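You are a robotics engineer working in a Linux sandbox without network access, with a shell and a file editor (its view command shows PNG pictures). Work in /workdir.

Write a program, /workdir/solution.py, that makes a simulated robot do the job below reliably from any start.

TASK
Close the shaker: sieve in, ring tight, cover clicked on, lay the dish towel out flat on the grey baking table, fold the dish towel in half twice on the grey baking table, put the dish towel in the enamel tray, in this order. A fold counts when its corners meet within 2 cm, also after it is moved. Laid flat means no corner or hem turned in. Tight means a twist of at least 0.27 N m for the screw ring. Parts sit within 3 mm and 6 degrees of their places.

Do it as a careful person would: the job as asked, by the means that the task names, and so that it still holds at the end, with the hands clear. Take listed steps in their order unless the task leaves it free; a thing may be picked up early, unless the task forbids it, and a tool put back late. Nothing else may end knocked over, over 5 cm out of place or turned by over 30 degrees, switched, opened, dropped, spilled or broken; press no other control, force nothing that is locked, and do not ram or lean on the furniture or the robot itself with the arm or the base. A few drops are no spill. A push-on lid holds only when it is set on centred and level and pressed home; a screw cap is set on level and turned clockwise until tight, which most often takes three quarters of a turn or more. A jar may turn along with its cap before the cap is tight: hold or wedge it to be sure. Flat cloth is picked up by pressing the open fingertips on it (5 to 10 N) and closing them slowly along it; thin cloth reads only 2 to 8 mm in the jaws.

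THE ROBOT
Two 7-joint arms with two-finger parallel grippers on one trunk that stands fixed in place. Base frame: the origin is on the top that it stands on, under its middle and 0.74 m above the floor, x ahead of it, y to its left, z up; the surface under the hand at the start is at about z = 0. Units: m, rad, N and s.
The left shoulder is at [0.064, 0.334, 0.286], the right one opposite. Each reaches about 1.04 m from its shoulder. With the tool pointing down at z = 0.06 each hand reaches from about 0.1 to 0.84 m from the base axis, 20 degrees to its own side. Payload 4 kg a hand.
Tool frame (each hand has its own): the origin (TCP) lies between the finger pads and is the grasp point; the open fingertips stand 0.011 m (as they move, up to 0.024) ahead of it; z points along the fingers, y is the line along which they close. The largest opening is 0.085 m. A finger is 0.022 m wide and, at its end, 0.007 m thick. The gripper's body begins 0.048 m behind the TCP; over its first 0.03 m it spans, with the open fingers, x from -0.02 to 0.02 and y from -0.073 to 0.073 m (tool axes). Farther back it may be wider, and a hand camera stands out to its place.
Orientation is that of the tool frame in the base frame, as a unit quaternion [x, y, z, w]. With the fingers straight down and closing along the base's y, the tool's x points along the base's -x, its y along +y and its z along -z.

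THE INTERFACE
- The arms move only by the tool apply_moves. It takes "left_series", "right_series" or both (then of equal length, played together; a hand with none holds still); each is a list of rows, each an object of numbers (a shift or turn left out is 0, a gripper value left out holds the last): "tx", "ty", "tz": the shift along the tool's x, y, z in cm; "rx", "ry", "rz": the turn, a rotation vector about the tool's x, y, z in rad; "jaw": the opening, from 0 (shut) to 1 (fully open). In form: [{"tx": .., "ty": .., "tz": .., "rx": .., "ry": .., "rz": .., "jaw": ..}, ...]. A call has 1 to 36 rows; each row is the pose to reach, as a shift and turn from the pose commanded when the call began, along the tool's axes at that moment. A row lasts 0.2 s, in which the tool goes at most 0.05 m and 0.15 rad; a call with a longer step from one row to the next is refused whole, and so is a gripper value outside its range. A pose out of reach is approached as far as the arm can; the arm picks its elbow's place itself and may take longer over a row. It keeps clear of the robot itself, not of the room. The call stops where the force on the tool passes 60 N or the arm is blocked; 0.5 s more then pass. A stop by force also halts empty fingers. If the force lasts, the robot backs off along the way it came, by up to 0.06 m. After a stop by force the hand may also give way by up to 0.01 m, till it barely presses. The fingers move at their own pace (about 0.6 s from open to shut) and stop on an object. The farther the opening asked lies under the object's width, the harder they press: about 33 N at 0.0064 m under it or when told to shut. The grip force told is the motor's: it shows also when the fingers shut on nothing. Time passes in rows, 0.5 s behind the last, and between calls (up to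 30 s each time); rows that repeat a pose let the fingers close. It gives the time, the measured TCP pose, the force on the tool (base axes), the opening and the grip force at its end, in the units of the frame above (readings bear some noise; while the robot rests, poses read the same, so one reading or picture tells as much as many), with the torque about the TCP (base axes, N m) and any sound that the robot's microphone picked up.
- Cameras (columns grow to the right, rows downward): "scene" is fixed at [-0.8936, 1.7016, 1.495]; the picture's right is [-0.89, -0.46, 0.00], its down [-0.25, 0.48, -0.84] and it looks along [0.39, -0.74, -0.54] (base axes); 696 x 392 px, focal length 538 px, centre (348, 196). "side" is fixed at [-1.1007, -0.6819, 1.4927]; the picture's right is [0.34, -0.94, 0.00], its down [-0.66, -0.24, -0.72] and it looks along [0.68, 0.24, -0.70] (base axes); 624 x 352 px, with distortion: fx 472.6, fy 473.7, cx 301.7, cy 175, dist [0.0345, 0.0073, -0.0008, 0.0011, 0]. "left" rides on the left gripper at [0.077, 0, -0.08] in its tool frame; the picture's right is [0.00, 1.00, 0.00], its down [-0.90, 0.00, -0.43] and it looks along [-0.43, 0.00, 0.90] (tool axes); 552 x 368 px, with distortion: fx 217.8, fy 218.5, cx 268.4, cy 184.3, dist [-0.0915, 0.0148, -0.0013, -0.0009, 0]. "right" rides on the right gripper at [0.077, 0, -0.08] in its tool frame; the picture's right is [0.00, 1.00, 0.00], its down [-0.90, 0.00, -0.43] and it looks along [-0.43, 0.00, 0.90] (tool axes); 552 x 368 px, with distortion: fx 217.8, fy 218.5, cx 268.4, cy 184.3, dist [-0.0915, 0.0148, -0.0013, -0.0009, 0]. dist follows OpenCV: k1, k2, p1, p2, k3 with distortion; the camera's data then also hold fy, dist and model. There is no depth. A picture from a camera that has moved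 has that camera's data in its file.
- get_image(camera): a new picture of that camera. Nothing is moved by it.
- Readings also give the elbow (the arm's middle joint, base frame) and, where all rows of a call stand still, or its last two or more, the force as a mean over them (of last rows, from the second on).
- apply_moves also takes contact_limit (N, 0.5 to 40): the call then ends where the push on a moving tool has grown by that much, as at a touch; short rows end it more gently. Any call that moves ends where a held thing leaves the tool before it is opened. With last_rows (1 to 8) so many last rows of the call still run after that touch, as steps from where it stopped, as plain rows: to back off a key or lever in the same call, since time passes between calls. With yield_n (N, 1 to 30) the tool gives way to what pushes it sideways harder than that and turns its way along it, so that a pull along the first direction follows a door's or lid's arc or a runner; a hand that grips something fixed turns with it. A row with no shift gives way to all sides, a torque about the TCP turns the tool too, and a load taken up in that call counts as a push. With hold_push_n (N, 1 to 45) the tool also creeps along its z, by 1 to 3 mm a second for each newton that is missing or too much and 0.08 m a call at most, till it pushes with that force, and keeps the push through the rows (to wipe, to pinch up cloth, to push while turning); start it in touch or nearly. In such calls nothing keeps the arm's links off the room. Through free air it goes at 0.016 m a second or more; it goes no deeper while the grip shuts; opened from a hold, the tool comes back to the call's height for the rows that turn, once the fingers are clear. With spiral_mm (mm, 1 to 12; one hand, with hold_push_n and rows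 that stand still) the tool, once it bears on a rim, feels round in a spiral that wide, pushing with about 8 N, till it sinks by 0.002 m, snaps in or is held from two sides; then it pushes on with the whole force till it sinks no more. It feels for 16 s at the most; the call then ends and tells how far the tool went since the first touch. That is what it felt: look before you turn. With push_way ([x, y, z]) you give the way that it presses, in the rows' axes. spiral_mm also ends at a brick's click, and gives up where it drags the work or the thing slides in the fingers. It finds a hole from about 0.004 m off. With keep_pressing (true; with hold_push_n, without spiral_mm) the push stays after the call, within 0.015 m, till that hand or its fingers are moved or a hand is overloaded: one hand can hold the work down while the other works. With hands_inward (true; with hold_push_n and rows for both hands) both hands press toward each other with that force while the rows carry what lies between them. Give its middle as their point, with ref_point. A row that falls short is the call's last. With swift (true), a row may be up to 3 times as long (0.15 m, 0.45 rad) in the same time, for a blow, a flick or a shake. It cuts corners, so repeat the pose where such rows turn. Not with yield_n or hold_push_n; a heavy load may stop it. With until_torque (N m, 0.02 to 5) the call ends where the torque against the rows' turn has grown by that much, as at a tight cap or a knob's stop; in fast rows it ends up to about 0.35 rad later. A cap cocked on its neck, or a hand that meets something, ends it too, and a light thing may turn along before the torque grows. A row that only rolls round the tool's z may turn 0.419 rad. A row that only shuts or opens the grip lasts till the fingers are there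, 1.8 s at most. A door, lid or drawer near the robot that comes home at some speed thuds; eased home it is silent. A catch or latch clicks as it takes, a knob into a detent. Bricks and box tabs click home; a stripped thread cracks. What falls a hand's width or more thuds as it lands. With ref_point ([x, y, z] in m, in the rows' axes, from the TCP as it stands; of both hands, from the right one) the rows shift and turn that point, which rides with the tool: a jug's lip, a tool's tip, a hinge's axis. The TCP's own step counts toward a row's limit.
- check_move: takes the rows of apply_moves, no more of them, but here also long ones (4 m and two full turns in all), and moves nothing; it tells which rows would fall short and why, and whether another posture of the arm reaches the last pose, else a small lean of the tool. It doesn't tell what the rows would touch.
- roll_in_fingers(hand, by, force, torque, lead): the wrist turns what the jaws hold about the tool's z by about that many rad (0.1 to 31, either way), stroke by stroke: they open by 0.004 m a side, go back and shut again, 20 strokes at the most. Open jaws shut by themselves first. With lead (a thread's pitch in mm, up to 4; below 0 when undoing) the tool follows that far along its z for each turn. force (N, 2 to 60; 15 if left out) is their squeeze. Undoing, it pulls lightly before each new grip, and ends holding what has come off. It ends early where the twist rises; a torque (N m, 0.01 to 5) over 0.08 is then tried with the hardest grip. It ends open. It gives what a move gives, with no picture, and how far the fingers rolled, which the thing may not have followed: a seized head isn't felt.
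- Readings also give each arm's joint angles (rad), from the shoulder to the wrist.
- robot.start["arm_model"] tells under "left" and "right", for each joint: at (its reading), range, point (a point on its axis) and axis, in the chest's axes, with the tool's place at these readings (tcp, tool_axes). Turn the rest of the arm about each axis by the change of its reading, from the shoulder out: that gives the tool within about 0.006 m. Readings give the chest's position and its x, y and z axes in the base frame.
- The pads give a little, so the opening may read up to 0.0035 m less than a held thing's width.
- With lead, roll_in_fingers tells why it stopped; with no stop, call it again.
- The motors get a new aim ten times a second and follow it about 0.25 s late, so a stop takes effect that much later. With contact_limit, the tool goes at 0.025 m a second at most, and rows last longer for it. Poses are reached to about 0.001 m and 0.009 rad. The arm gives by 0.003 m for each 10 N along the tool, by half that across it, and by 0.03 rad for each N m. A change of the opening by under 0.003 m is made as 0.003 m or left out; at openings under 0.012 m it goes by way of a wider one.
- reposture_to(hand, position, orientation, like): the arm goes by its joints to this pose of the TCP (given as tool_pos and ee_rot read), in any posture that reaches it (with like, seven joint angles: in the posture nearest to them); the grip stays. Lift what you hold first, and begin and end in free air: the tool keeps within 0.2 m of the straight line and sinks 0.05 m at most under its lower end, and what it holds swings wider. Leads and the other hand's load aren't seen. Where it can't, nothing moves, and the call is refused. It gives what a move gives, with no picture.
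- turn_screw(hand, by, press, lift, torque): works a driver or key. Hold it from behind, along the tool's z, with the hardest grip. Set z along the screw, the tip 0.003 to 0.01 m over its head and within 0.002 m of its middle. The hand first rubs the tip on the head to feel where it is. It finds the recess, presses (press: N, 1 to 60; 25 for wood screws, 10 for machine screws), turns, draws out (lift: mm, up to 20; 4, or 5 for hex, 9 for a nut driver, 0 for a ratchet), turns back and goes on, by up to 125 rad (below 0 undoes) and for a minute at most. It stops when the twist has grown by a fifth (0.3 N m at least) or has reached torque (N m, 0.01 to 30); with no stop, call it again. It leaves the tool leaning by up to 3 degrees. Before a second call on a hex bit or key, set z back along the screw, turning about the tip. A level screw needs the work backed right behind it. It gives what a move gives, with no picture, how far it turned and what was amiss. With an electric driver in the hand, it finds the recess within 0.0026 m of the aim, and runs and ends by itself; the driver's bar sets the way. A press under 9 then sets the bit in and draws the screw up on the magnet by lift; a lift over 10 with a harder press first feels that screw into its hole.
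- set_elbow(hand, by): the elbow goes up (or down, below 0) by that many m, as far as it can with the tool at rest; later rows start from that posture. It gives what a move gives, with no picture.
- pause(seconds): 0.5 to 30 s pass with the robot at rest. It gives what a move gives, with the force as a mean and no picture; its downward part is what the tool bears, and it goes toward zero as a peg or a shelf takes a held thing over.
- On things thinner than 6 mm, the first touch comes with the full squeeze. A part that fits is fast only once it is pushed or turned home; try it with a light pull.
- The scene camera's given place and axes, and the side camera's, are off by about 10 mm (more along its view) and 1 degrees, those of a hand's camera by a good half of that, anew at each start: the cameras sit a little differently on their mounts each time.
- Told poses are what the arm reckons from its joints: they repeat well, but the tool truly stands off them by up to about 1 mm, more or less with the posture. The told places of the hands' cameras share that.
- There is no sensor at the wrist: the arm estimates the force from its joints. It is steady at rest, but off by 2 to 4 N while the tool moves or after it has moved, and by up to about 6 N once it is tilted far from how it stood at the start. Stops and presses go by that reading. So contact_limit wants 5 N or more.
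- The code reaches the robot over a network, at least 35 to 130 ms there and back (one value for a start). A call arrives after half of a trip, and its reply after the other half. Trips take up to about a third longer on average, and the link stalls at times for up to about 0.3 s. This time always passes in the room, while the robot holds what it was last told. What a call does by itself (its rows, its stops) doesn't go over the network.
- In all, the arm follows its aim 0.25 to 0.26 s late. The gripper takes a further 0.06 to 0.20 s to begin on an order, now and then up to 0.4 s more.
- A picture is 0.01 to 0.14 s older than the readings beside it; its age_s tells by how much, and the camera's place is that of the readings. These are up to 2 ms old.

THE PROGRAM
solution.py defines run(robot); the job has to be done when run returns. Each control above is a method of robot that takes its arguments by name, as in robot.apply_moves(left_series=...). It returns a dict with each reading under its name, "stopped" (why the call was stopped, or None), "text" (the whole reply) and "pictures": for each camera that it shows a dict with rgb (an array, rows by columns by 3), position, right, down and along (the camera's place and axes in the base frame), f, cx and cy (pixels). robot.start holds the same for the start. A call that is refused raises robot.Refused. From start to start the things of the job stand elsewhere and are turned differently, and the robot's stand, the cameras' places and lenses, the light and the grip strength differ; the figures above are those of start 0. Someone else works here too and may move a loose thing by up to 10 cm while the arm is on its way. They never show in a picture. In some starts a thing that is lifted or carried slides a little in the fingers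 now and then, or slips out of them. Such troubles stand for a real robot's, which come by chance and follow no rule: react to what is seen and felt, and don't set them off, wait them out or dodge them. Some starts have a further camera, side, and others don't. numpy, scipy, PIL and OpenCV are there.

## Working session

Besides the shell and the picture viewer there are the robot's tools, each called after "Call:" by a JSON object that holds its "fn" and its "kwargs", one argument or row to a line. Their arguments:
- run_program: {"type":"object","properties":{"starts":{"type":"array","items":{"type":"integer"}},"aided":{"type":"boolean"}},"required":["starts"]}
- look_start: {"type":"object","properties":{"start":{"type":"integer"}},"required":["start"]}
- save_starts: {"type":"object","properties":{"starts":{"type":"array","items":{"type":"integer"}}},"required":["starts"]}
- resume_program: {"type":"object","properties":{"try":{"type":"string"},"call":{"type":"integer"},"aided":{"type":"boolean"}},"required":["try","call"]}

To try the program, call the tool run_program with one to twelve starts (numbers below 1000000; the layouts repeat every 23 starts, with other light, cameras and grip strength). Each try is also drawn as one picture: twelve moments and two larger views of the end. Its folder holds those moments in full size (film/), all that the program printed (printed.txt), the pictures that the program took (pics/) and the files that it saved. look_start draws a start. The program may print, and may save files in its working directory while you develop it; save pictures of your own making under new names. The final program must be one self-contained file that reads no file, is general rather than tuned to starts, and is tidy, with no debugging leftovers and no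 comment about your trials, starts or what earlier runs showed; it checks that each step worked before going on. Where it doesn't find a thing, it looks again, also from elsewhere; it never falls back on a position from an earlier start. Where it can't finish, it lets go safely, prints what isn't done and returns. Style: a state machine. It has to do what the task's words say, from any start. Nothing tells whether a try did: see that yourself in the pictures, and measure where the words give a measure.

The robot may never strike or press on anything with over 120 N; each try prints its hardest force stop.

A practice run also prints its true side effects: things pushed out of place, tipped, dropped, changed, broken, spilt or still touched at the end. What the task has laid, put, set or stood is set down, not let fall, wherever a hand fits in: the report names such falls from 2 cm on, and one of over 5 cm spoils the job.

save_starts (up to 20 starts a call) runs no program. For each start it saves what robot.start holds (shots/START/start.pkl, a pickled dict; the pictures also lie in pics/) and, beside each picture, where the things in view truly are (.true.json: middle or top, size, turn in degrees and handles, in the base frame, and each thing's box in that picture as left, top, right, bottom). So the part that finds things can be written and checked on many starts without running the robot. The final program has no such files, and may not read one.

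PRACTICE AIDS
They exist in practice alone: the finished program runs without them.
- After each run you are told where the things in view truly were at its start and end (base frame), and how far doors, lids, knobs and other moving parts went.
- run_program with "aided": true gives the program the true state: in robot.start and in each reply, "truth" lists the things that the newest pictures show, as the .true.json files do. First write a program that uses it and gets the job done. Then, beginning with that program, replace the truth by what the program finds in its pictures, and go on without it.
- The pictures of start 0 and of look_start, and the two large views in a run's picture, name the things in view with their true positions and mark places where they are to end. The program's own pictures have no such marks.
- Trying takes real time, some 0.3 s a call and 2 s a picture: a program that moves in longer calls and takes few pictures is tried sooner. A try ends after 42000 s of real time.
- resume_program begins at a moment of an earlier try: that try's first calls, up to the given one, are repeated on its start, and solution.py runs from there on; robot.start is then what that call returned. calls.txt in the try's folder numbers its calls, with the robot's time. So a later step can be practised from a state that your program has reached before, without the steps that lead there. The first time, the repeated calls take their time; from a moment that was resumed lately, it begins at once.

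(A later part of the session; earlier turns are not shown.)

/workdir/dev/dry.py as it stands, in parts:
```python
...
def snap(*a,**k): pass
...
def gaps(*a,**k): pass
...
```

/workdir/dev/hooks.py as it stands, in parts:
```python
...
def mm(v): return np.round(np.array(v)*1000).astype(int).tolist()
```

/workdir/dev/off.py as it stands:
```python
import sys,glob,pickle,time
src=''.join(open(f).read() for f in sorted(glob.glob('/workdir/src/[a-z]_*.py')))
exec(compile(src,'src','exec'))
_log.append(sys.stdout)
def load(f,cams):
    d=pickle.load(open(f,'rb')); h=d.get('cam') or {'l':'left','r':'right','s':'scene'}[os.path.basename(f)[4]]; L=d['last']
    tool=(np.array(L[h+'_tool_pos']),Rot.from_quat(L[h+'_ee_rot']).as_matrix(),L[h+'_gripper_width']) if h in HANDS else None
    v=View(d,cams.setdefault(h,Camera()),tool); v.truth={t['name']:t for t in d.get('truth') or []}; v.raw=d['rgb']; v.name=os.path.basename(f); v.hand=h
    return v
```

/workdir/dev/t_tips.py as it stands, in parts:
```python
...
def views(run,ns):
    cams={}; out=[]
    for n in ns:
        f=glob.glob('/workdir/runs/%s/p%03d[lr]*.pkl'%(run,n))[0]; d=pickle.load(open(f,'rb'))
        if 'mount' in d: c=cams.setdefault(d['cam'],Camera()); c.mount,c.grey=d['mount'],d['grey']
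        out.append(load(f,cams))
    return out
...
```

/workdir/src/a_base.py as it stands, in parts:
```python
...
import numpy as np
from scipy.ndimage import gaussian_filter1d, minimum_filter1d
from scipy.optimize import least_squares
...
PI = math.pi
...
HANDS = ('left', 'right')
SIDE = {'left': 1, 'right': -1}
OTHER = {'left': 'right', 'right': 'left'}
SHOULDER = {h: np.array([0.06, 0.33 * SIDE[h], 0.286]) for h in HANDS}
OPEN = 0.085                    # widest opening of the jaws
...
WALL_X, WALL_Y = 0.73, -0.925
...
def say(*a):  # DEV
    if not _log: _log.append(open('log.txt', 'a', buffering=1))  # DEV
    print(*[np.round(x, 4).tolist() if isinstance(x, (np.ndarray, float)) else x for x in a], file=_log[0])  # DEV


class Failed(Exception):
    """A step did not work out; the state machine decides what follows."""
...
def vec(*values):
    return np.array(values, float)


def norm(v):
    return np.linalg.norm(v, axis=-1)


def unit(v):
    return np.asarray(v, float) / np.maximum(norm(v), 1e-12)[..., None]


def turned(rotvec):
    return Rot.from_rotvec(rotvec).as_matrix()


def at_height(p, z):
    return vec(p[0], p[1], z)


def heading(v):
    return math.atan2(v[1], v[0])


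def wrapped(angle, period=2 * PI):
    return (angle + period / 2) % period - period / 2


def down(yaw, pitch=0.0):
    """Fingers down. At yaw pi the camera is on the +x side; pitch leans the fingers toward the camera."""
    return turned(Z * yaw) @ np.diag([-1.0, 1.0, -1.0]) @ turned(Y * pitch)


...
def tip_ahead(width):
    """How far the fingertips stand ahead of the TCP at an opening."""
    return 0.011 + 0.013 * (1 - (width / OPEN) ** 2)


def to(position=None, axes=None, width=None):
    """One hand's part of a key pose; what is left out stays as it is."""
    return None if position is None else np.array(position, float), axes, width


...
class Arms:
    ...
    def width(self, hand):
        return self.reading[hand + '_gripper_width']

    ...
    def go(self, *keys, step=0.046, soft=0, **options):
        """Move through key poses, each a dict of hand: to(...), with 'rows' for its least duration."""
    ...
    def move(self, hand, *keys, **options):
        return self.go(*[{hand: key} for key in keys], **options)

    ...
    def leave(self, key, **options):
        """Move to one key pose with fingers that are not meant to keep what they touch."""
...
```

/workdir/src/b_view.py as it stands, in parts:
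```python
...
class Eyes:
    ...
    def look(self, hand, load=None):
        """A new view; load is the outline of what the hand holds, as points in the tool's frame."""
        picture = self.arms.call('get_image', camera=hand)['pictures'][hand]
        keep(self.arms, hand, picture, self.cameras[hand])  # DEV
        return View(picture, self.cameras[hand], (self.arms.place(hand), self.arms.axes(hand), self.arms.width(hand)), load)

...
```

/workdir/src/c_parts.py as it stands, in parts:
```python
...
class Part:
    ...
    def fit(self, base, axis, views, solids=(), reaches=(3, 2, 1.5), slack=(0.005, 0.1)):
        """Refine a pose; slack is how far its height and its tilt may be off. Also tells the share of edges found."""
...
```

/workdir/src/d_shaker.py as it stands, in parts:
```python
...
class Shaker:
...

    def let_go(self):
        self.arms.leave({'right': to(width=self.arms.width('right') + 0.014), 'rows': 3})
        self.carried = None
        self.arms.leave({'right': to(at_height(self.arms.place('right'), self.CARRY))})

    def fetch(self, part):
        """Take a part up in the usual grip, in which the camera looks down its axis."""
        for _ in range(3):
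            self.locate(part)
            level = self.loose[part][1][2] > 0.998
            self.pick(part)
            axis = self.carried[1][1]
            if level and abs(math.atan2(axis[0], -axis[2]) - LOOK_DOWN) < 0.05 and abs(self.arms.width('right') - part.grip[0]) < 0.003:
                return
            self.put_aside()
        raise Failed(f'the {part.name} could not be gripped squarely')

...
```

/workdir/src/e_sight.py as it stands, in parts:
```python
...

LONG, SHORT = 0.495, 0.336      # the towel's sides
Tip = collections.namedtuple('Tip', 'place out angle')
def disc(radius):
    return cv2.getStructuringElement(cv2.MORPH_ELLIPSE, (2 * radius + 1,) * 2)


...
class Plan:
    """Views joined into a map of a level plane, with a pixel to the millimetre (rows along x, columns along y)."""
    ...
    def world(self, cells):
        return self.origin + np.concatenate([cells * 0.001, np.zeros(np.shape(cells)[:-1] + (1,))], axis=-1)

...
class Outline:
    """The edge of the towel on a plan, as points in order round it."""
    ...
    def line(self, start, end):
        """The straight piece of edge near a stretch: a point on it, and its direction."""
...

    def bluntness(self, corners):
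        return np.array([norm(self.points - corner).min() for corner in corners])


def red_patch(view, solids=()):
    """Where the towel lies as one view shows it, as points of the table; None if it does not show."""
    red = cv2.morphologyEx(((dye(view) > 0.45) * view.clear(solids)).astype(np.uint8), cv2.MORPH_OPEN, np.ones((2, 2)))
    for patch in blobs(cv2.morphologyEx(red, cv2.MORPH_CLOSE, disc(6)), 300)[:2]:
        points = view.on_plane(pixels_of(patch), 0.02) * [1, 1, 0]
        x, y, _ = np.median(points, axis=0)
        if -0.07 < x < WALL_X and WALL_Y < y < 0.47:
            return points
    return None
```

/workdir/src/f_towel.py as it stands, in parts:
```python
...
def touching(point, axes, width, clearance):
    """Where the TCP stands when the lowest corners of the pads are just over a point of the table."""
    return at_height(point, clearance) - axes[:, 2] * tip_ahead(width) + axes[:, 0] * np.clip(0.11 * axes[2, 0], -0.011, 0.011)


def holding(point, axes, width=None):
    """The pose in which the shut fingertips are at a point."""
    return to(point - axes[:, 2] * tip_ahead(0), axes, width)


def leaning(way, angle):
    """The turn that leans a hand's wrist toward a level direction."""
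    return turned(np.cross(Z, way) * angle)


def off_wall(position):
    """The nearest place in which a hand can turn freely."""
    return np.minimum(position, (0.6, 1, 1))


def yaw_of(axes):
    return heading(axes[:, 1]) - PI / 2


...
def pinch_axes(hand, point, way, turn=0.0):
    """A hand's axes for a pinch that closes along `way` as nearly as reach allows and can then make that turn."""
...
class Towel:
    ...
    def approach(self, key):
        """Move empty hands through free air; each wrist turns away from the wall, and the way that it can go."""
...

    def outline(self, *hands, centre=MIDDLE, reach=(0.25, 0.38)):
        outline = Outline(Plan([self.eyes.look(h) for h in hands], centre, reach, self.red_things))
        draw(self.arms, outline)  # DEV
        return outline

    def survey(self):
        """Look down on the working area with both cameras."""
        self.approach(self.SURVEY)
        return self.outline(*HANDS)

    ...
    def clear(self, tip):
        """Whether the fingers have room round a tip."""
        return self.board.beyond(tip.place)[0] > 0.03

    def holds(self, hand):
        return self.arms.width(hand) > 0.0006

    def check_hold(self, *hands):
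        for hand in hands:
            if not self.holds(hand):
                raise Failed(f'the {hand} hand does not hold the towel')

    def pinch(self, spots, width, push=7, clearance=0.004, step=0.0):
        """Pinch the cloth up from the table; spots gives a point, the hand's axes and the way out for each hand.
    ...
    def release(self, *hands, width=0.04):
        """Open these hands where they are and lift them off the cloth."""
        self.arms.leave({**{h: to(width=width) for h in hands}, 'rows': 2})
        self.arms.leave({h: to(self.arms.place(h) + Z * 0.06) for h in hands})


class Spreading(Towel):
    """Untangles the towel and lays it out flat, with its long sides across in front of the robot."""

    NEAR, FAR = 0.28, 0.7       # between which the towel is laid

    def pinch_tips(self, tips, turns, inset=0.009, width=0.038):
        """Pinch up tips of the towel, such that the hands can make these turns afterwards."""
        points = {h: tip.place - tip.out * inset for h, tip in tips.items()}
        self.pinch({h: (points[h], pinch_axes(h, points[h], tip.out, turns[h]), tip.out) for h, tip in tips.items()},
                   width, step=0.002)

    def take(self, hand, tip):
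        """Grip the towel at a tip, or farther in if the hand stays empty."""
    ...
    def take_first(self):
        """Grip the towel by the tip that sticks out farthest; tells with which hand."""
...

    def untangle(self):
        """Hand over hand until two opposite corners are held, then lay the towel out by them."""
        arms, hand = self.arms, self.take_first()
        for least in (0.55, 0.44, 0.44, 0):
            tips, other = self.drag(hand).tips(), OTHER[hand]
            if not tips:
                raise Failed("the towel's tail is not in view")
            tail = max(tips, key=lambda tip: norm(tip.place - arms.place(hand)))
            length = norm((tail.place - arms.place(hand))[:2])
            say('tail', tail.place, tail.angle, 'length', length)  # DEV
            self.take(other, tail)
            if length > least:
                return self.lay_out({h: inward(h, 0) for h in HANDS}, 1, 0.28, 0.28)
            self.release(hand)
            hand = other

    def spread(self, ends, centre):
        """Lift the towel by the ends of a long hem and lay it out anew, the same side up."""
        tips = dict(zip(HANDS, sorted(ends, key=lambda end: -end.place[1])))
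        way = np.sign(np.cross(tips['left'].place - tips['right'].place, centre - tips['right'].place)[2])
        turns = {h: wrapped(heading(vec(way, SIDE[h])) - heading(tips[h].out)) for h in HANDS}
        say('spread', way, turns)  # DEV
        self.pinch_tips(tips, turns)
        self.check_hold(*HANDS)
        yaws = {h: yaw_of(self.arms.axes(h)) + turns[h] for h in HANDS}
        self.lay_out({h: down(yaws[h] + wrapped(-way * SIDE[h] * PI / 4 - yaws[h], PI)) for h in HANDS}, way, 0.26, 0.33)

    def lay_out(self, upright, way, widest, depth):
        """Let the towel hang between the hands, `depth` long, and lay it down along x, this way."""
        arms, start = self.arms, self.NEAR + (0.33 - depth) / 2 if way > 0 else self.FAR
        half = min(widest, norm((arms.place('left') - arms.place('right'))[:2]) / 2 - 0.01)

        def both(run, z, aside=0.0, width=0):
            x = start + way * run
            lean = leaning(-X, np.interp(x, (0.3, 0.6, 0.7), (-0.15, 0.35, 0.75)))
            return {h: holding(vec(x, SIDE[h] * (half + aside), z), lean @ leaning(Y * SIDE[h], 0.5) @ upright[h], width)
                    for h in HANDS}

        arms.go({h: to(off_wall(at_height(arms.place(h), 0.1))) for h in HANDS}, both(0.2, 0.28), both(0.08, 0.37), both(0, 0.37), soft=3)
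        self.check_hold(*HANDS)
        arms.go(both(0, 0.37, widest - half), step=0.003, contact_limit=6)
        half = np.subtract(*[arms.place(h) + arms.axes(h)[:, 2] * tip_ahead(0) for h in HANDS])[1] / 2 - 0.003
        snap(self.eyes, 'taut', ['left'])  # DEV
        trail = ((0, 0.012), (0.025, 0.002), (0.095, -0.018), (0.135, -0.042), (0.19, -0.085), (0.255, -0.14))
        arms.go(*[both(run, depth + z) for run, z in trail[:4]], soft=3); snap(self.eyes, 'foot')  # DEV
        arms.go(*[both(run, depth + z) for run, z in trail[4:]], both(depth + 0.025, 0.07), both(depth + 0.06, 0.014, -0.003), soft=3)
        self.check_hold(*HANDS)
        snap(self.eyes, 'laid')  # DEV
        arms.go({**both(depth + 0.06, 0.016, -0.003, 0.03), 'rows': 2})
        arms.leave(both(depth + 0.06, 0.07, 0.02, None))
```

View /workdir/v/m.png

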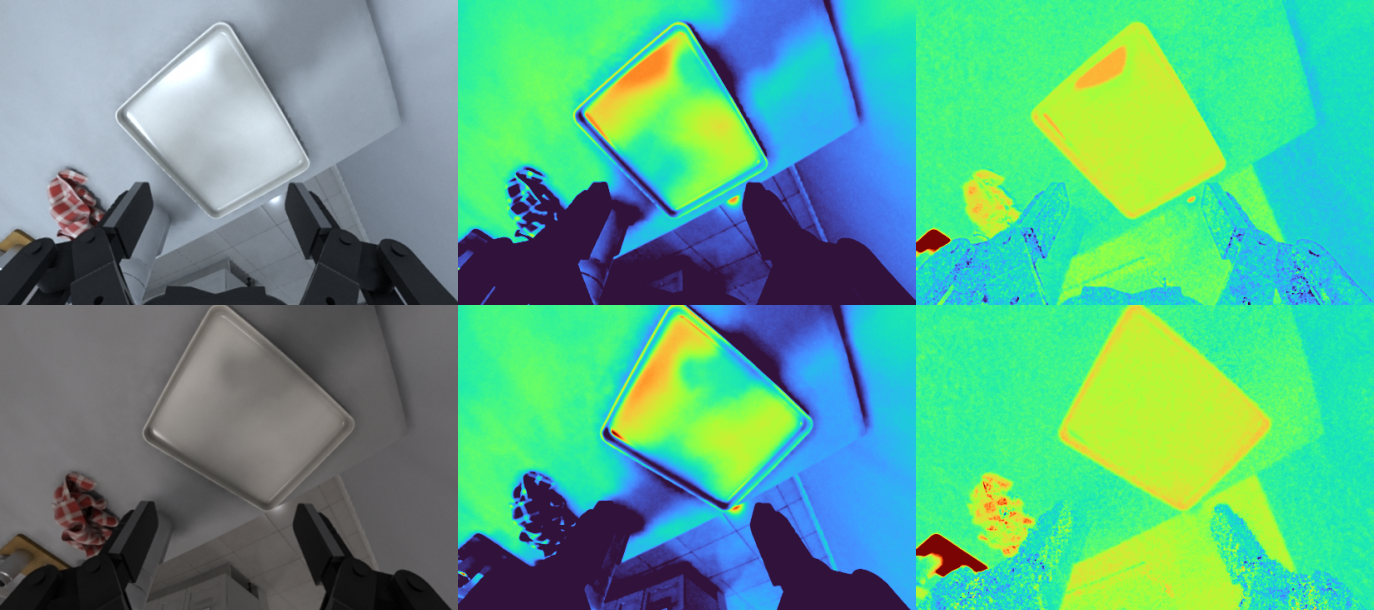

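```bash
cd /workdir; python3 - <<'E'
import glob,json
for i in range(23):
    for f in glob.glob('shots/%d/pics/*scene*.true.json'%i)+glob.glob('shots/%d/pics/*right*.true.json'%i):
        t=json.load(open(f)); t=t if isinstance(t,list) else t.get('things',t)
        x=[a for a in t if a['name']=='enamel tray']
        if x: print(i,x[0]['centre'][:2],(x[0]['yaw']+180)%180-90,end=' | '); break
print()
s=open('src/e_sight.py').read()
old=s[s.index("    def bluntness(self, corners):"):s.index("def red_patch")]
new='''    def bluntness(self, corners):
        return np.array([norm(self.points - corner).min() for corner in corners])

    def rectangle(self, long, short, slack):
        """The corners, if the towel is a straight-sided rectangle of this size within the slack; else None."""
        try:
            corners = self.corners()
        except Failed:
            return None
        sides = np.roll(corners, -1, axis=0) - corners
        points = self.points[self.true & (norm(self.points[:, None] - corners).min(axis=1) > 0.05)]
        bulge = np.abs(np.einsum('psk,sk->ps', points[:, None] - corners, unit(np.cross(Z, sides)))).min(axis=1).max()
        skew = abs(norm(corners[0] - corners[2]) - norm(corners[1] - corners[3]))
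        say('RECT', mm(corners[:, :2]), 'sides', mm(norm(sides)), 'bulge', mm(bulge), 'skew', mm(skew), 'blunt', mm(self.bluntness(corners)))  # DEV
        return corners if max(*np.abs(norm(sides) - (long, short) * 2), bulge, skew / 2) < slack else None

    def middle(self, start, end):
        """The point of the edge halfway between two corners."""
        halfway = (start + end) / 2
        point, along = self.line(halfway - unit(end - start) * 0.07, halfway + unit(end - start) * 0.07)
        return point + along * ((halfway - point) @ along)


class Tray:
    """The enamel tray, found as a rectangle of its size that is creamier than the table."""

    HALF, RIM = vec(0.155, 0.125), 0.028

    def __init__(self, views):
        plan, cell = Plan(views, (0.2, -0.62), (0.264, 0.3), height=self.RIM), 3
        cream = np.clip((cv2.blur(plan.yellow, (5, 5)) - np.percentile(plan.yellow[plan.seen], 40)) / 0.025 - 1, -1, 1)
        votes = (cream * (plan.seen & ~cv2.dilate((plan.dye > 0.15).astype(np.uint8), disc(12)).astype(bool)))[::cell, ::cell]
        grid, fits = np.moveaxis(np.mgrid[-80:81, -80:81], 0, -1) * cell * 0.001, []
        for yaw in np.radians(np.arange(-90, 90, 2)):
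            beyond = (np.abs(grid @ turned(Z * yaw)[:2, :2]) - self.HALF).max(axis=-1)
            band = (np.clip(-beyond / 0.002, -1, 1) * (np.abs(beyond) < 0.03)).astype(np.float32)
            score = cv2.filter2D(votes, -1, band, borderType=cv2.BORDER_CONSTANT) / np.abs(band).sum()
            fits.append((score.max(), yaw, np.array(np.unravel_index(score.argmax(), score.shape))))
        score, yaw, place = max(fits, key=lambda fit: fit[0])
        self.centre, self.axes = plan.world(place * cell) * [1, 1, 0], turned(Z * yaw)
        say('TRAY', self.centre, round(math.degrees(yaw)), float(score))  # DEV
        if score < 0.45:
            raise Failed('the tray is not in view')

    def beyond(self, points):
        """How far points lie outside the rim (below 0: inside)."""
        return (np.abs((points - self.centre) @ self.axes)[..., :2] - self.HALF).max(axis=-1)


'''
s=s.replace(old,new)
open('src/e_sight.py','w').write(s)
E
cat > /tmp/t.py <<'E'
__name__='x'
exec(open('/workdir/dev/t_tips.py').read())
for run in ('049_start3','049_start6'):
    v=views(run,(3,)); t=time.time(); Tray(v); print(time.time()-t,v[0].truth['enamel tray'])
for run,ns in (('056_start3',(22,23)),('053_start3',(17,18)),('049_start3',(100,101)),('049_start3',(84,85))):
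    o=Outline(Plan(views(run,ns),(0.48,0),(0.25,0.38))); print(o.rectangle(LONG,SHORT,0.02))
E
python3 /tmp/t.py
```

```text
0 [0.156, -0.574] -13.0 | 1 [0.174, -0.555] -1.0 | 2 [0.171, -0.57] -22.0 | 3 [0.129, -0.594] 0.0 | 4 [0.133, -0.55] -10.0 | 6 [0.133, -0.656] 20.0 | 7 [0.185, -0.639] -7.0 | 9 [0.172, -0.652] 19.0 | 11 [0.138, -0.6] -21.0 | 13 [0.177, -0.62] 11.0 | 15 [0.149, -0.6] -8.0 | 16 [0.158, -0.66] 22.0 | 18 [0.133, -0.56] -1.0 | 20 [0.138, -0.641] 5.0 | 21 [0.182, -0.64] 27.0 | 
TRAY [0.131, -0.593, 0.0] 0 0.7383
0.7053349018096924 {'name': 'enamel tray', 'centre': [0.129, -0.594, 0.014], 'size': [0.25, 0.31, 0.028], 'yaw': -90.0, 'tilt': 0, 'foot_top_z': [0.0, 0.028]}
TRAY [0.134, -0.656, 0.0] 20 0.7231
0.7139701843261719 {'name': 'enamel tray', 'centre': [0.133, -0.656, 0.014], 'size': [0.25, 0.31, 0.028], 'yaw': -70.0, 'tilt': 0, 'foot_top_z': [0.0, 0.028]}
RECT [[689, -246], [668, 240], [328, 226], [354, -263]] sides [487, 340, 489, 335] bulge 6 skew 2 blunt [3, 3, 3, 10]
[[ 0.689 -0.246  0.   ]
 [ 0.668  0.24   0.   ]
 [ 0.328  0.226  0.   ]
 [ 0.354 -0.263  0.   ]]
None
RECT [[596, -236], [600, 246], [264, 249], [251, -232]] sides [482, 336, 481, 345] bulge 10 skew 3 blunt [24, 2, 22, 6]
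[[ 0.596 -0.236  0.   ]
 [ 0.6    0.246  0.   ]
 [ 0.264  0.249  0.   ]
 [ 0.251 -0.232  0.   ]]
None
```

```bash
cd /workdir; python3 - <<'E'
s=open('src/e_sight.py').read()
s=s.replace("LONG, SHORT = 0.495, 0.336 ","LONG, SHORT = 0.49, 0.337  ")
open('src/e_sight.py','w').write(s)
s=open('src/f_towel.py').read()
s=s.replace('''def off_wall(position):''','''def trailing(depth, run):
    """Steps (along, up) that lay hanging cloth down such that its hem is drawn along from the first touch."""
    lying = np.array([length for length in (1e-4, 0.012, 0.03, 0.06, 0.1, 0.15, 0.2) if length < 0.7 * depth])
    pull, hanging = 0.4 * lying, depth - lying
    drawn = (run - depth) * 0.8 * np.minimum(0.3 + lying / 0.02, 1)
    return [*zip(drawn + lying + pull * np.arcsinh(hanging / pull), np.hypot(hanging, pull) - pull), (run, 0.013)]


def off_wall(position):''')
s=s.replace('''    def outline(self, *hands, centre=MIDDLE, reach=(0.25, 0.38)):
        outline = Outline(Plan([self.eyes.look(h) for h in hands], centre, reach, self.red_things))''','''    def outline(self, *hands, centre=MIDDLE, reach=(0.25, 0.38), height=0.002):
        outline = Outline(Plan([self.eyes.look(h) for h in hands], centre, reach, self.red_things, height))''')
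s=s.replace('''    def survey(self):
        """Look down on the working area with both cameras."""
        self.approach(self.SURVEY)
        return self.outline(*HANDS)''','''    def survey(self, height=0.002):
        """Look down on the working area with both cameras."""
        self.approach(self.SURVEY)
        return self.outline(*HANDS, height=height)''')
s=s.replace("return self.board.beyond(tip.place)[0] > 0.03","return self.board.beyond(tip.place)[0] > 0.04 and tip.place[0] < WALL_X - 0.03")
s=s.replace("return self.arms.width(hand) > 0.0006","return 0.0006 < self.arms.width(hand) < 0.02")
s=s.replace('''

class Spreading(Towel):''','''
    def let_go(self):
        """Lay down in the working area what the hands still hold, and open them."""
        arms, held = self.arms, [h for h in HANDS if self.holds(h)]
        arms.leave({h: to(at_height(arms.place(h), max(arms.place(h)[2], 0.09)), None, 0 if h in held else 0.04) for h in HANDS})
        goals = {h: vec(0.47, arms.place(h)[1], 0.04) for h in held}
        if len(held) == 1:
            self.approach({OTHER[held[0]]: self.ASIDE[OTHER[held[0]]]})
            goals[held[0]][1] = 0.28 * SIDE[held[0]]
        if held:
            arms.leave({h: to(goals[h] + Z * 0.05, down(yaw_of(arms.axes(h)))) for h in held})
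            arms.leave({h: to(goals[h]) for h in held})
            self.release(*held)


class Spreading(Towel):''')
old=s[s.index("        trail = ((0, 0.012)"):s.index("        self.check_hold(*HANDS)\n        snap(self.eyes, 'laid')")]
s=s.replace(old,'''        run = depth + 0.055
        arms.go(both(0, depth + 0.015), *[both(*step) for step in trailing(depth, run)], soft=3)
''')
s=s.replace("both(depth + 0.06, 0.016, -0.003, 0.03)","both(run, 0.016, 0, 0.03)").replace("both(depth + 0.06, 0.07, 0.02, None)","both(run, 0.07, 0.02, None)")
s=s.replace('''    def untangle(self):
        """Hand over hand until two opposite corners are held, then lay the towel out by them."""
        arms, hand = self.arms, self.take_first()
''','''    def untangle(self, tips=()):
        """Hand over hand until two opposite corners are held, then lay the towel out by them."""
        arms, tip = self.arms, min(tips, key=lambda tip: tip.angle, default=None)
        if tip is None:
            hand = self.take_first()
        else:
            hand = 'left' if tip.place[1] > 0 else 'right'
            self.approach({OTHER[hand]: self.ASIDE[OTHER[hand]]})
            self.take(hand, tip)
''')
s+='''
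    def smooth(self, corners):
        """Wipe the corners outward and press them down, since tips that were pinched stand up."""
        sides = unit(np.roll(corners, -1, axis=0) - corners)
        outs = unit(np.roll(sides, 1, axis=0) - sides)
        for pair in ({'left': 1, 'right': 0}, {'left': 2, 'right': 3}):
            axes = {h: pinch_axes(h, corners[i], outs[i]) for h, i in pair.items()}

            def both(inset, clearance):
                return {h: to(touching(corners[i] - outs[i] * inset, axes[h], 0, clearance), axes[h], 0) for h, i in pair.items()}

            self.approach(both(0.055, 0.05))
            self.arms.leave(both(0.055, 0.0045))
            self.arms.leave({**both(0.009, 0.004), 'rows': 4})
            self.arms.leave({**both(0.009, 0), 'rows': 3})
            self.arms.leave(both(0.009, 0.05))
            gaps(self.arms, 'wiped')  # DEV


class Folding(Towel):
    """Folds the towel by lifting it along a middle line and laying it down again, and draws it into the tray."""

    def grip_line(self, ends, yaw, width, clearance):
        """Pinch the towel up across a line, at both its ends; ends gives the point on the edge for each hand."""
        inward_way = {h: unit(ends[OTHER[h]] - ends[h]) for h in HANDS}
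        self.pinch({h: (ends[h] + inward_way[h] * 0.017, down(yaw), inward_way[h]) for h in HANDS}, width, 10, clearance)
        return [self.arms.width(h) for h in HANDS]

    def fold(self, depth, end, turn, way, lean):
        """Lift the gripped line, turn it, and lay the towel down along `way` so that the line comes to `end`."""
        arms, run = self.arms, depth + 0.085
        held = {h: (arms.place(h) + arms.axes(h)[:, 2] * tip_ahead(0), arms.axes(h)) for h in HANDS}
        middle, start = sum(point for point, _ in held.values()) / 2, end - way * run

        def both(place, z, share=0.0, turn=turn, width=0, back=0.0):
            spin, tilt = turned(Z * turn), leaning(way, lean * share)
            return {h: holding(at_height(place + spin @ (point - middle), z) + tilt[:, 2] * back, tilt @ spin @ axes, width)
                    for h, (point, axes) in held.items()}

        arms.go(both(middle, depth * 0.8, turn=0), both(middle, depth + 0.03, turn=0), both(start, depth + 0.025), soft=3)
        self.check_hold(*HANDS)
        snap(self.eyes, 'apex', ['right'])  # DEV
        arms.go(*[both(start + way * along, up, along / run) for along, up in trailing(depth, run)], soft=3)
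        self.check_hold(*HANDS)
        snap(self.eyes, 'landed', ['right'])  # DEV
        arms.leave({**both(end, 0.013 + 0.006 * lean, 1, width=0.025), 'rows': 2})
        arms.leave(both(end + way * 0.01, 0.02, 0.6, width=None, back=0.06))

    def first_fold(self, outline, corners):
        """The short hems come together; the crease ends up on the left."""
        ends = {'left': outline.middle(*corners[:2]), 'right': outline.middle(*corners[2:])}
        yaw = heading(ends['left'] - ends['right'])
        if not all(0.001 < width < 0.006 for width in self.grip_line(ends, yaw + PI, 0.046, 0.003)):
            return self.release(*HANDS)
        self.fold(LONG / 2 - 0.012, vec(0.46, 0.26, 0), -yaw, Y, 0)

    def second_fold(self, outline, corners):
        """The long hems come together; the crease ends up on the right."""
        ends = dict(zip(HANDS, sorted((outline.middle(*corners[:2]), outline.middle(*corners[2:])), key=lambda end: -end[1])))
        yaw, way = heading(ends['left'] - ends['right']), unit(vec(0.1, -1, 0))
        if not all(0.0028 < width < 0.009 for width in self.grip_line(ends, yaw, 0.08, 0.006)):
            return self.release(*HANDS, width=0.06)
        self.fold(SHORT / 2 - 0.015, vec(0.44, -0.045, 0), wrapped(heading(way) - PI / 2 - yaw), way, 0.7)

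    def find_tray(self):
        stations = (((0.22, -0.62, 0.31), 0.8 * PI), ((0.36, -0.6, 0.33), PI), ((0.2, -0.74, 0.3), 0.6 * PI))
        views = []
        for position, yaw in stations:
            self.approach({'right': to(position, down(yaw), OPEN)})
            views.append(self.eyes.look('right'))
            try:
                return Tray(views)
            except Failed:
                pass
        raise Failed('the tray was not found')

    @staticmethod
    def tow_path(tip, back, tray):
        """The way for the towing fingers, from a curve for the point 0.2 m behind them that the towel turns about."""
        diagonal = tray.axes @ unit(vec(LONG, SHORT, 0))
        first, last = tip + back * 0.225, tray.centre + diagonal * 0.085
        knots = np.array([first, (0.44, -0.33, 0), last + diagonal * 0.16, last])
        curve = CubicHermiteSpline((0, 1), knots[::3], 3 * np.diff(knots, axis=0)[::2])
        shares = np.linspace(0.12, 1, 10)
        return curve(shares) + 0.2 * unit(curve(shares, 1)), unit(curve(shares, 1))

    def put_away(self, corners, tray):
        """Grip all layers at the corner where the creases meet, and tow the towel over the table into the tray."""
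        arms, index = self.arms, np.argmin(corners @ (1, 1, 0))
        tip, out = corners[index], unit(unit(corners[index] - corners[[index - 1, index - 3]]).sum(axis=0))
        axes = pinch_axes('right', tip, out, 0.3)
        self.pinch({'right': (tip - out * 0.0255, axes, out)}, 0.065, 8, 0.008, step=0.0048)
        if not 0.0028 < arms.width('right') < 0.012:
            return self.release('right', width=0.05)
        keys = [holding(at_height(tip - out * 0.01, 0.021), axes, 0)]
        for point, way in zip(*self.tow_path(tip, unit(corners[index - 2] - tip), tray)):
            aside = (point - SHOULDER['right']) * [1, 1, 0]
            lean = leaning(unit(aside), np.clip((0.29 - norm(aside)) / 0.3, 0, 0.5))
            height = np.interp(tray.beyond(point), (0.05, 0.14), (0.05, 0.022))
            keys.append(holding(at_height(point, height), lean @ turned(Z * (heading(way) - heading(out))) @ axes))
        arms.move('right', *keys, to(at_height(keys[-1][0], 0.04)), soft=3)
        self.check_hold('right')
        snap(self.eyes, 'towed', ['right'])  # DEV
        self.release('right', width=0.03)
'''
open('src/f_towel.py','w').write(s)
s=open('src/a_base.py').read()
s=s.replace("from scipy.ndimage","from scipy.interpolate import CubicHermiteSpline\nfrom scipy.ndimage")
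open('src/a_base.py','w').write(s)
E
sed -n 1,140p src/d_shaker.py
```

```text
# ---------------------------------------------------------------- closing the shaker

def upright(axis):
    """The turn that takes the vertical to this axis."""
    return turned(unit(np.cross(Z, axis)) * math.acos(min(1.0, axis[2])))


def grip_place(part, base, axis, axes):
    """Where the TCP stands when the lowest corners of the pads are at the part's grip height."""
    width, height = part.grip
    lean = axes[:, 0] @ axis
    crossing = -np.clip(0.014 * lean, -0.007, 0.007)
    return base + axis * (height + (0.011 - abs(crossing)) * abs(lean)) - axes @ [crossing, 0, tip_ahead(width)]


class Shaker:
    """The right hand fetches the parts; the left one holds the can while they are screwed and pressed on."""

    CARRY = 0.175               # height of the TCP above everything on the board
    PLAY = 0.022                # how much wider than a part the jaws come down
    TWIST = 0.45                # N m, with a margin over what counts as tight
    LEFT_REST = vec(0.45, 0.40, 0.25), down(0.25 * PI, 0.5)

    def __init__(self, arms, eyes):
        self.arms, self.eyes = arms, eyes
        self.board, self.can = None, None
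        self.loose, self.fitted = {}, []    # poses of the parts that lie about; the parts on the can
        self.carried = None                 # the part in the right hand and its pose in the tool's frame
        self.way_out = None                 # how the left hand gets away from the can that it holds

    # -- seeing

    def find_board(self):
        for spot in ((0.27, 0.0), (0.45, -0.3), (0.3, -0.6), (0.5, 0.1)):
            self.arms.reposture('right', vec(*spot, 0.23), down(heading(spot - SHOULDER['right'][:2]) + 1.15 * PI, LOOK_DOWN))
            view = self.eyes.look('right')
            board = Board.rough(view)
            if board:
                return board, view
        raise Failed('the board with the shaker was not found')

    def prepare(self):
        """Find the board and calibrate both cameras on it, then find the parts."""
        self.arms.reposture('left', *self.LEFT_REST)
        left = [self.eyes.look('left')]
        self.board, first = self.find_board()
        views = [first] + self.views_round(((0.12, -0.02, 0.18), 1.85, 0.55), ((0, -0.1, 0.19), 1.5, LOOK_DOWN),
                                           ((-0.01, -0.04, 0.2), 1.1, 0.3))
        self.board = calibrate(views)
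        self.arms.travel('right', self.board.centre + vec(0.03, -0.1, 0.2), down(1.4 * PI, LOOK_DOWN))
        for offset, yaw, pitch in (((0.2, 0.02, 0.17), 0.1, 0.6), ((0.22, -0.03, 0.12), 0, 1.2)):
            left.append(self.eyes.look_from('left', self.board.centre + offset, down(yaw * PI, pitch)))
        calibrate(left, self.board)
        self.arms.travel('left', *self.LEFT_REST)
        self.find_parts(views + [self.eyes.look('right')])

    def views_round(self, *stations):
        load = self.carried and self.carried[0].solid(*self.carried[1])
        return [self.eyes.look_from('right', self.board.centre + offset, down(yaw * PI, pitch), load)
                for offset, yaw, pitch in stations]

    def survey(self, turn=0):
        """Look over the board and its surroundings anew."""
        self.rise()
        stations = [((0.13, -0.03, 0.2), 1.5, LOOK_DOWN), ((0, -0.04, 0.2), 1.3, LOOK_DOWN), ((0.06, -0.12, 0.2), 1.5, LOOK_DOWN)]
        wider = [((0.2, 0.08, 0.22), 1.5, 0.3), ((0.2, -0.17, 0.22), 1.5, LOOK_DOWN)]
        self.find_parts(self.views_round(*(wider if turn else []), *stations), 0.21 + 0.09 * turn)

    def top(self):
        """The part whose rim shows best on top of the can."""
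        return next((part for part in (COVER, RING, SIEVE) if part in self.fitted), CAN)

    def seat(self, part):
        return self.can + Z * (part.seat or 0)

    def find_parts(self, views, reach=0.21):
        places = grid(self.board.centre, reach, 0.003)
        self.can, self.loose = None, {}
        top = self.top()
        bases = CAN.resting(self.board, places)[0] + Z * (top.seat or 0)
        bases = bases[sum(top.looks(bases, Z, view) for view in views) > 0.3 * len(views)]
        scores = top.evidence(bases, np.tile(Z, (len(bases), 1)), views) if len(bases) else np.zeros(1)
        if scores.max() < 0.42:
            return
        self.can = top.fit(bases[scores.argmax()], Z, views, slack=(0.002, 0.003))[0] - Z * (top.seat or 0)
        self.can[2] = bases[scores.argmax()][2] - (top.seat or 0)
        say('can', self.can, scores.max())  # DEV
        for part in (RING, COVER, SIEVE):
            if part not in self.fitted and not (self.carried and part is self.carried[0]):
                pose, score = search(part, self.board, views, places, self.others(part))
                if score > 0.42:
                    self.loose[part] = pose

    def others(self, part):
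        return {CAN: (self.can, Z), **{p: pose for p, pose in self.loose.items() if p is not part}}

    def locate(self, part):
        """Make sure that the places of the can and of this part are known."""
        for turn in range(3):
            if self.can is not None and (part is CAN or part in self.loose):
                return
            if turn < 2:
                self.survey(turn)
        raise Failed(f'the {(CAN if self.can is None else part).name} was not found')

    def sight_can(self, view, solids=()):
        """Update the can's place from a picture of its top; tells whether it is still there."""
        top = self.top()
        bases = grid(self.can, 0.012, 0.001) + Z * self.seat(top)[2]
        scores = top.evidence(bases, np.tile(Z, (len(bases), 1)), [view], solids)
        base, _, share = top.fit(bases[scores.argmax()], Z, [view], solids, (2, 1.5, 1.5), (0.001, 0.003))
        say('sight', top.name, base, 'score %.2f share %.2f' % (scores.max(), share), 'true', (thing(self.arms, 'shaker can') or {}).get('centre'))  # DEV
        self.can = at_height(base, self.can[2]) if scores.max() > 0.4 and share > 0.55 else None
        return self.can is not None

    def look_down_on_can(self):
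        axes = down(1.25 * PI, LOOK_DOWN)
        self.rise()
        return self.eyes.look_from('right', self.can + Z * 0.165 - unit(axes[:, 0] * [1, 1, 0]) * 0.04, axes)

    def see_can(self):
        """Look straight down on the can, and search for it if it has been moved."""
        for _ in range(3):
            self.locate(CAN)
            if self.sight_can(self.look_down_on_can()):
                return
        raise Failed('the can cannot be made out')

    # -- planning

    def room(self, position, axes, width, part=None):
        """Least distance of a hand from the can, the loose parts other than `part`, the board and the table."""
        centres, radii = hand_spheres(position, axes, width)
        gaps = [centres[:, 2] + 0.008, np.hypot(np.maximum(self.board.beyond(centres)[0], 0),
                                                np.maximum(centres[:, 2] - BOARD_TOP, 0)) + 0.008]
        for other, (base, axis) in self.others(part).items():
            if other is not part:
                top = base[2] + (0.11 if other is CAN else other.height + other.radius * norm(axis[:2]))
                gaps.append(np.hypot(np.maximum(norm((centres - base)[:, :2]) - other.radius, 0),
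```

```bash
cd /workdir; sed -n 140,420p src/d_shaker.py
```

```text
                gaps.append(np.hypot(np.maximum(norm((centres - base)[:, :2]) - other.radius, 0),
                                     np.maximum(centres[:, 2] - top, 0)))
        return (np.min(gaps, axis=0) - radii).min()

    def plan_grip(self, part, base, axis, usual=False):
        """A way to the part: high point, hover point, grip point and the hand's axes. None if there is none."""
        plans, width = [], part.grip[0] + self.PLAY
        for yaw in np.arange(0.75, 2.3, 1 / 12) * PI:
            for pitch in (LOOK_DOWN,) if usual else (LOOK_DOWN, 0.2, 0.65, 0, 0.9):
                axes = upright(axis) @ down(yaw, pitch)
                goal = grip_place(part, base, axis, axes)
                hover = goal + axis * 0.045
                for back in (0, 0.12):
                    high = at_height(hover - axes[:, 2] * back, self.CARRY)
                    room = min(self.room(p, axes, width, part) for p in (goal, hover, 0.7 * hover + 0.3 * high, 0.3 * hover + 0.7 * high))
                    wrist = goal - axes[:, 2] * 0.3
                    crowding = max(0, 0.2 - norm((wrist - SHOULDER['left'])[:2]))
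                    cost = (abs(yaw - 1.45 * PI) * 0.3 + (pitch != LOOK_DOWN) * 0.6 + abs(axes[2, 1]) * 3
                            + max(0, 0.008 - room) * 300 + crowding * 15 + back * (1 if crowding == 0 else -1))
                    if room > 0.004:
                        plans.append((cost, high, hover, goal, axes))
        for _, high, hover, goal, axes in sorted(plans, key=lambda plan: plan[0])[:30]:
            if self.arms.reaches('right', to(high, axes, width), to(hover), to(goal)):
                say('grip plan', part.name, 'cost %.2f' % _, 'z', axes[:, 2], 'x', axes[:, 0], 'room', self.room(goal, axes, width, part))  # DEV
                return high, hover, goal, axes
        return None

    # -- handling

    def rise(self):
        place = self.arms.place('right')
        if place[2] < self.CARRY - 0.01:
            self.arms.move('right', to(at_height(place, self.CARRY)))

    def to_hub(self):
        self.rise()
        self.arms.travel('right', self.board.centre + vec(0.05, -0.05, self.CARRY), down(1.4 * PI, LOOK_DOWN))

    def check_hold(self):
        part = self.carried[0]
        if not part.grip[0] - 0.005 < self.arms.width('right') < 2 * part.radius + 0.003:
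            self.carried = None
            raise Failed(f'the {part.name} is not in the jaws')

    def pick(self, part):
        """Take a part up from where it lies."""
        arms = self.arms
        self.locate(part)
        base, axis = self.loose[part]
        plan = self.plan_grip(part, base, axis)
        if plan is None:
            self.to_hub()
            plan = self.plan_grip(part, base, axis)
        if plan is None:
            del self.loose[part]
            raise Failed(f'no grip on the {part.name} is within reach')
        high, hover, goal, axes = plan
        del self.loose[part]
        arms.move('right', to(high, axes, part.grip[0] + self.PLAY), to(hover))
        view, solids = self.eyes.look('right'), [CAN.solid(self.can, Z)]
        bases = grid(base, 0.006, 0.001) + Z * base[2]
        scores = part.evidence(bases, np.tile(axis, (len(bases), 1)), [view], solids)
        base, axis, share = part.fit(bases[scores.argmax()], axis, [view], solids, (2, 1.5), (0.001, 0.01))
        say('hover', part.name, base, 'score %.2f share %.2f' % (scores.max(), share), 'true', (thing(arms, part) or {}).get('centre'))  # DEV
        if scores.max() < 0.35 or share < 0.5:
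            arms.move('right', to(high))
            raise Failed(f'the {part.name} is not where it lay')
        goal = grip_place(part, base, axis, axes)
        arms.move('right', to(goal + axis * 0.02))
        if arms.feel('right', goal - arms.place('right'), 9) and norm(arms.place('right') - goal) > 0.003:
            arms.move('right', to(hover), to(high))
            raise Failed(f'the fingers came down on the {part.name}')
        arms.go({'right': to(goal, width=part.grip[0] + 0.005)}, {'right': to(width=part.grip[0] - 0.006), 'rows': 2})
        frame = arms.axes('right')
        self.carried = part, (frame.T @ (base - arms.place('right')) * [1, 0, 1], unit(frame.T @ axis * [1, 0, 1]))
        self.check_hold()
        arms.move('right', to(hover), to(high))
        self.check_hold()

    def put_aside(self):
        """Set the carried part down flat on a free spot."""
        arms, (part, held) = self.arms, self.carried
        self.locate(CAN)
        spots = grid(self.board.centre, 0.2, 0.01)
        beyond = self.board.beyond(spots)[0]
        spots = spots[(beyond < -0.02) | (beyond > part.radius + 0.02)]
        free = np.min([norm((spots - base)[:, :2]) - other.radius * (2 if other is CAN else 1)
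                       for other, (base, _) in self.others(part).items()], axis=0)
        cost = norm(spots - self.board.centre - vec(0.04, -0.03, 0)) - 4 * np.minimum(free, 0.075) + (spots[:, 0] < 0.09)
        pitch = math.atan2(held[1][0], -held[1][2])
        self.rise()
        arms.move('right', to(self.board.centre + vec(0.05, -0.04, self.CARRY), down(1.45 * PI, pitch)))
        for spot in spots[np.argsort(cost)[:40:2]]:
            base = part.resting(self.board, spot)[0]
            for yaw in (1.5, 1.25, 1.75, 1.0):
                axes = down(yaw * PI, pitch)
                goal = base - axes @ held[0]
                way = to(at_height(goal, self.CARRY), axes), to(goal + Z * 0.008)
                if self.room(goal, axes, part.grip[0] + self.PLAY, part) > 0.006 and arms.reaches('right', *way):
                    arms.move('right', *way)
                    self.check_hold()
                    arms.feel('right', -Z * 0.014)
                    self.let_go()
                    self.loose[part] = base, Z
                    return
        raise Failed(f'there is no free spot for the {part.name}')

    def let_go(self):
        self.arms.leave({'right': to(width=self.arms.width('right') + 0.014), 'rows': 3})
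        self.carried = None
        self.arms.leave({'right': to(at_height(self.arms.place('right'), self.CARRY))})

    def fetch(self, part):
        """Take a part up in the usual grip, in which the camera looks down its axis."""
        for _ in range(3):
            self.locate(part)
            level = self.loose[part][1][2] > 0.998
            self.pick(part)
            axis = self.carried[1][1]
            if level and abs(math.atan2(axis[0], -axis[2]) - LOOK_DOWN) < 0.05 and abs(self.arms.width('right') - part.grip[0]) < 0.003:
                return
            self.put_aside()
        raise Failed(f'the {part.name} could not be gripped squarely')

    def set_on(self, lands):
        """Set the carried part on the can, where its underside should come to rest `lands` above the can's."""
        arms = self.arms
        for yaw in (1.25, 1.5, 1.1, 1.35):
            self.locate(CAN)
            part, (offset, axis) = self.carried
            axes = down(yaw * PI, LOOK_DOWN)
            stand = self.can + Z * 0.112 - unit(axes[:, 0] * [1, 1, 0]) * 0.062 - axes @ offset
            arms.move('right', to(at_height(arms.place('right'), self.CARRY)), to(at_height(stand, self.CARRY), axes), to(stand), to())
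            self.check_hold()
            view, place, frame = self.eyes.look('right'), arms.place('right'), arms.axes('right')
            base, seen, share = part.fit(place + frame @ offset, frame @ axis, [view], (), (6, 3, 2, 1.5), (0.002, 0.02))
            say('held', part.name, frame.T @ (base - place), 'was', offset, frame.T @ seen, share)  # DEV
            if share > 0.5:
                offset = frame.T @ (base - place)
                self.carried = part, (offset, axis)
            if not self.sight_can(view, [part.solid(base, seen)]):
                continue
            goal = self.can + Z * lands - axes @ offset
            above = at_height(goal, self.can[2] + 0.104 - (axes @ offset)[2] - (0.012 if part is SIEVE else 0))
            arms.move('right', to(at_height(goal, stand[2])), to(above))
            arms.settle('right', above, axes)
            touched = arms.feel('right', goal - arms.place('right') - Z * 0.009)
            short = (arms.place('right') - goal)[2]
            say('set', part.name, touched, 'short', short, 'off', (arms.place('right') - goal)[:2], 'true', thing(arms, part), thing(arms, 'shaker can'))  # DEV
            if touched and short < 0.003:
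                self.let_go()
                return
        raise Failed(f'the {part.name} does not go on')

    def mount(self, part, lands):
        """Fetch a part, set it on the can and see that it sits there."""
        self.fetch(part)
        self.set_on(lands)
        self.fitted.append(part)
        base, _, share = part.fit(self.can + Z * lands, Z, [self.look_down_on_can()], (), (4, 2, 1.5), (0.005, 0.003))
        say('sits', part.name, base - self.can - Z * lands, share, 'true', thing(self.arms, part), thing(self.arms, 'shaker can'))  # DEV
        if share < 0.55 or norm((base - self.can)[:2]) > 0.004:
            try:
                self.see_can()
            except Failed:
                self.fitted.remove(part)
                raise Failed(f'the {part.name} does not sit on the can') from None

    def hold_can(self):
        """The left hand takes the can low down from the side."""
        arms, ways = self.arms, []
        self.arms.move('right', to(at_height(arms.place('right'), self.CARRY + 0.02), down(1.1 * PI, 0.2)))
        arms.travel('left', self.can + vec(0.17, 0.03, 0.14), down(0.05 * PI, 1.1), OPEN)
        for angle in (0, -0.15, 0.2, -0.3, 0.4, 0.7, -0.5, 1.0):
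            axes, out = down(angle, 1.4), turned(Z * angle)[:, 0]
            goal = at_height(self.can + out * 0.004, 0.046)
            way = [goal + out * 0.1 + Z * 0.05, goal + out * 0.065 + Z * 0.003, goal]
            room = min(self.room(p, axes, OPEN, CAN) for p in way + [(way[1] + goal) / 2])
            ways.append((max(0, 0.012 - room), len(ways), way, axes))
        for lack, _, way, axes in sorted(ways):
            if lack < 0.009 and arms.reaches('left', *[to(p, axes) for p in way]):
                arms.move('left', *[to(p, axes) for p in way[:2]])
                if arms.feel('left', way[2] - arms.place('left'), 10) and norm(arms.place('left') - way[2]) > 0.01:
                    arms.move('left', to(way[1]), to(way[0]))
                    raise Failed('the left hand met something on its way to the can')
                arms.go({'left': to(way[2], width=0.062), 'rows': 2}, {'left': to(width=0.046), 'rows': 2})
                self.way_out = way[1::-1]
                if abs(arms.width('left') - 2 * CAN.radius) > 0.004:
                    raise Failed('the left hand missed the can')
                if not self.sight_can(self.eyes.look('right')):
                    raise Failed('the can is not in sight')
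                return
        raise Failed('the left hand cannot reach the can')

    def release_can(self):
        if self.way_out:
            self.arms.leave({'left': to(width=OPEN), 'rows': 3})
            self.arms.move('left', *[to(p) for p in self.way_out])
            self.way_out = None
        self.arms.travel('left', *self.LEFT_REST)

    # -- steps

    def put_sieve_in(self):
        if SIEVE not in self.fitted:
            self.mount(SIEVE, SIEVE.seat)

    def screw_ring_on(self):
        arms = self.arms
        if RING not in self.fitted:
            self.mount(RING, RING.seat + 0.0045)
        else:
            self.see_can()
        self.hold_can()
        goal = self.can + Z * (RING.seat + 0.006 + tip_ahead(RING.grip[0]))
        arms.move('right', to(goal + Z * 0.04, down(PI), 0.078), to(goal))
        arms.settle('right', goal, down(PI))
        turn = 0
        while turn < 20:
            text = arms.call('roll_in_fingers', hand='right', by=12, force=20, torque=self.TWIST, lead=3)['text']
            turn += number_after('fingers rolled:', text)
            say('true', thing(arms, RING), thing(arms, 'shaker can'))  # DEV
            if 'torque asked' in text:
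                break
        arms.leave({'right': to(width=0.08)})
        arms.leave({'right': to(at_height(goal, self.CARRY))})
        self.eyes.look('left')  # DEV
        self.release_can()
        if 'torque asked' not in text or turn < 3:
            raise Failed('the ring did not come tight')

    def click_cover_on(self):
        arms = self.arms
        if COVER not in self.fitted:
            self.mount(COVER, COVER.seat + 0.007)
        else:
            self.see_can()
        self.hold_can()
        axes = down(1.1 * PI)
        home = self.seat(COVER) + Z * (COVER.height + tip_ahead(0.016))
        arms.move('right', to(home + Z * 0.04, axes, 0.016), to(home + Z * 0.014))
        arms.feel('right', -Z * 0.018)
        snapped = self.press_home()
        short = (arms.place('right') - home)[2]
        arms.leave({'right': to(at_height(home, self.CARRY))})
        self.eyes.look('left')  # DEV
        say('pressed', snapped, short, 'true', thing(arms, COVER), thing(arms, 'shaker can'))  # DEV
        self.release_can()
        if not snapped and short > 0.001:
            raise Failed('the cover did not click on')

    def press_home(self):
        """Press harder and harder, up to 55 N; tells whether the cover was heard to snap."""
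        for push in (20, 36, 45, 50, 55):
            if push <= 45:
                reply = self.arms.call('apply_moves', right_series=[{}] * 6, hold_push_n=push)
            else:
                further = np.clip(0.03 * (push - self.arms.force('right')[2]), 0, 0.2)
                reply = self.arms.call('apply_moves', right_series=[{'tz': float(further)}] * 3)
            if any(word in reply['text'] for word in ('snap', 'click')):
                return True
        return False

    def recover(self):
        """After a failure: nothing in the hands, both clear of the can, and nothing taken for known."""
        if self.board is None:
            return
        if self.carried and self.arms.width('right') < self.carried[0].grip[0] - 0.005:
            self.carried = None
        self.arms.leave({'right': to(at_height(self.arms.place('right'), max(self.CARRY, self.arms.place('right')[2])))})
        self.release_can()
        self.can = None
        if self.carried:
            self.put_aside()
            self.can = None


def number_after(label, text):
    return float(text.split(label)[1].split()[0]) if label in text else 0.0
```

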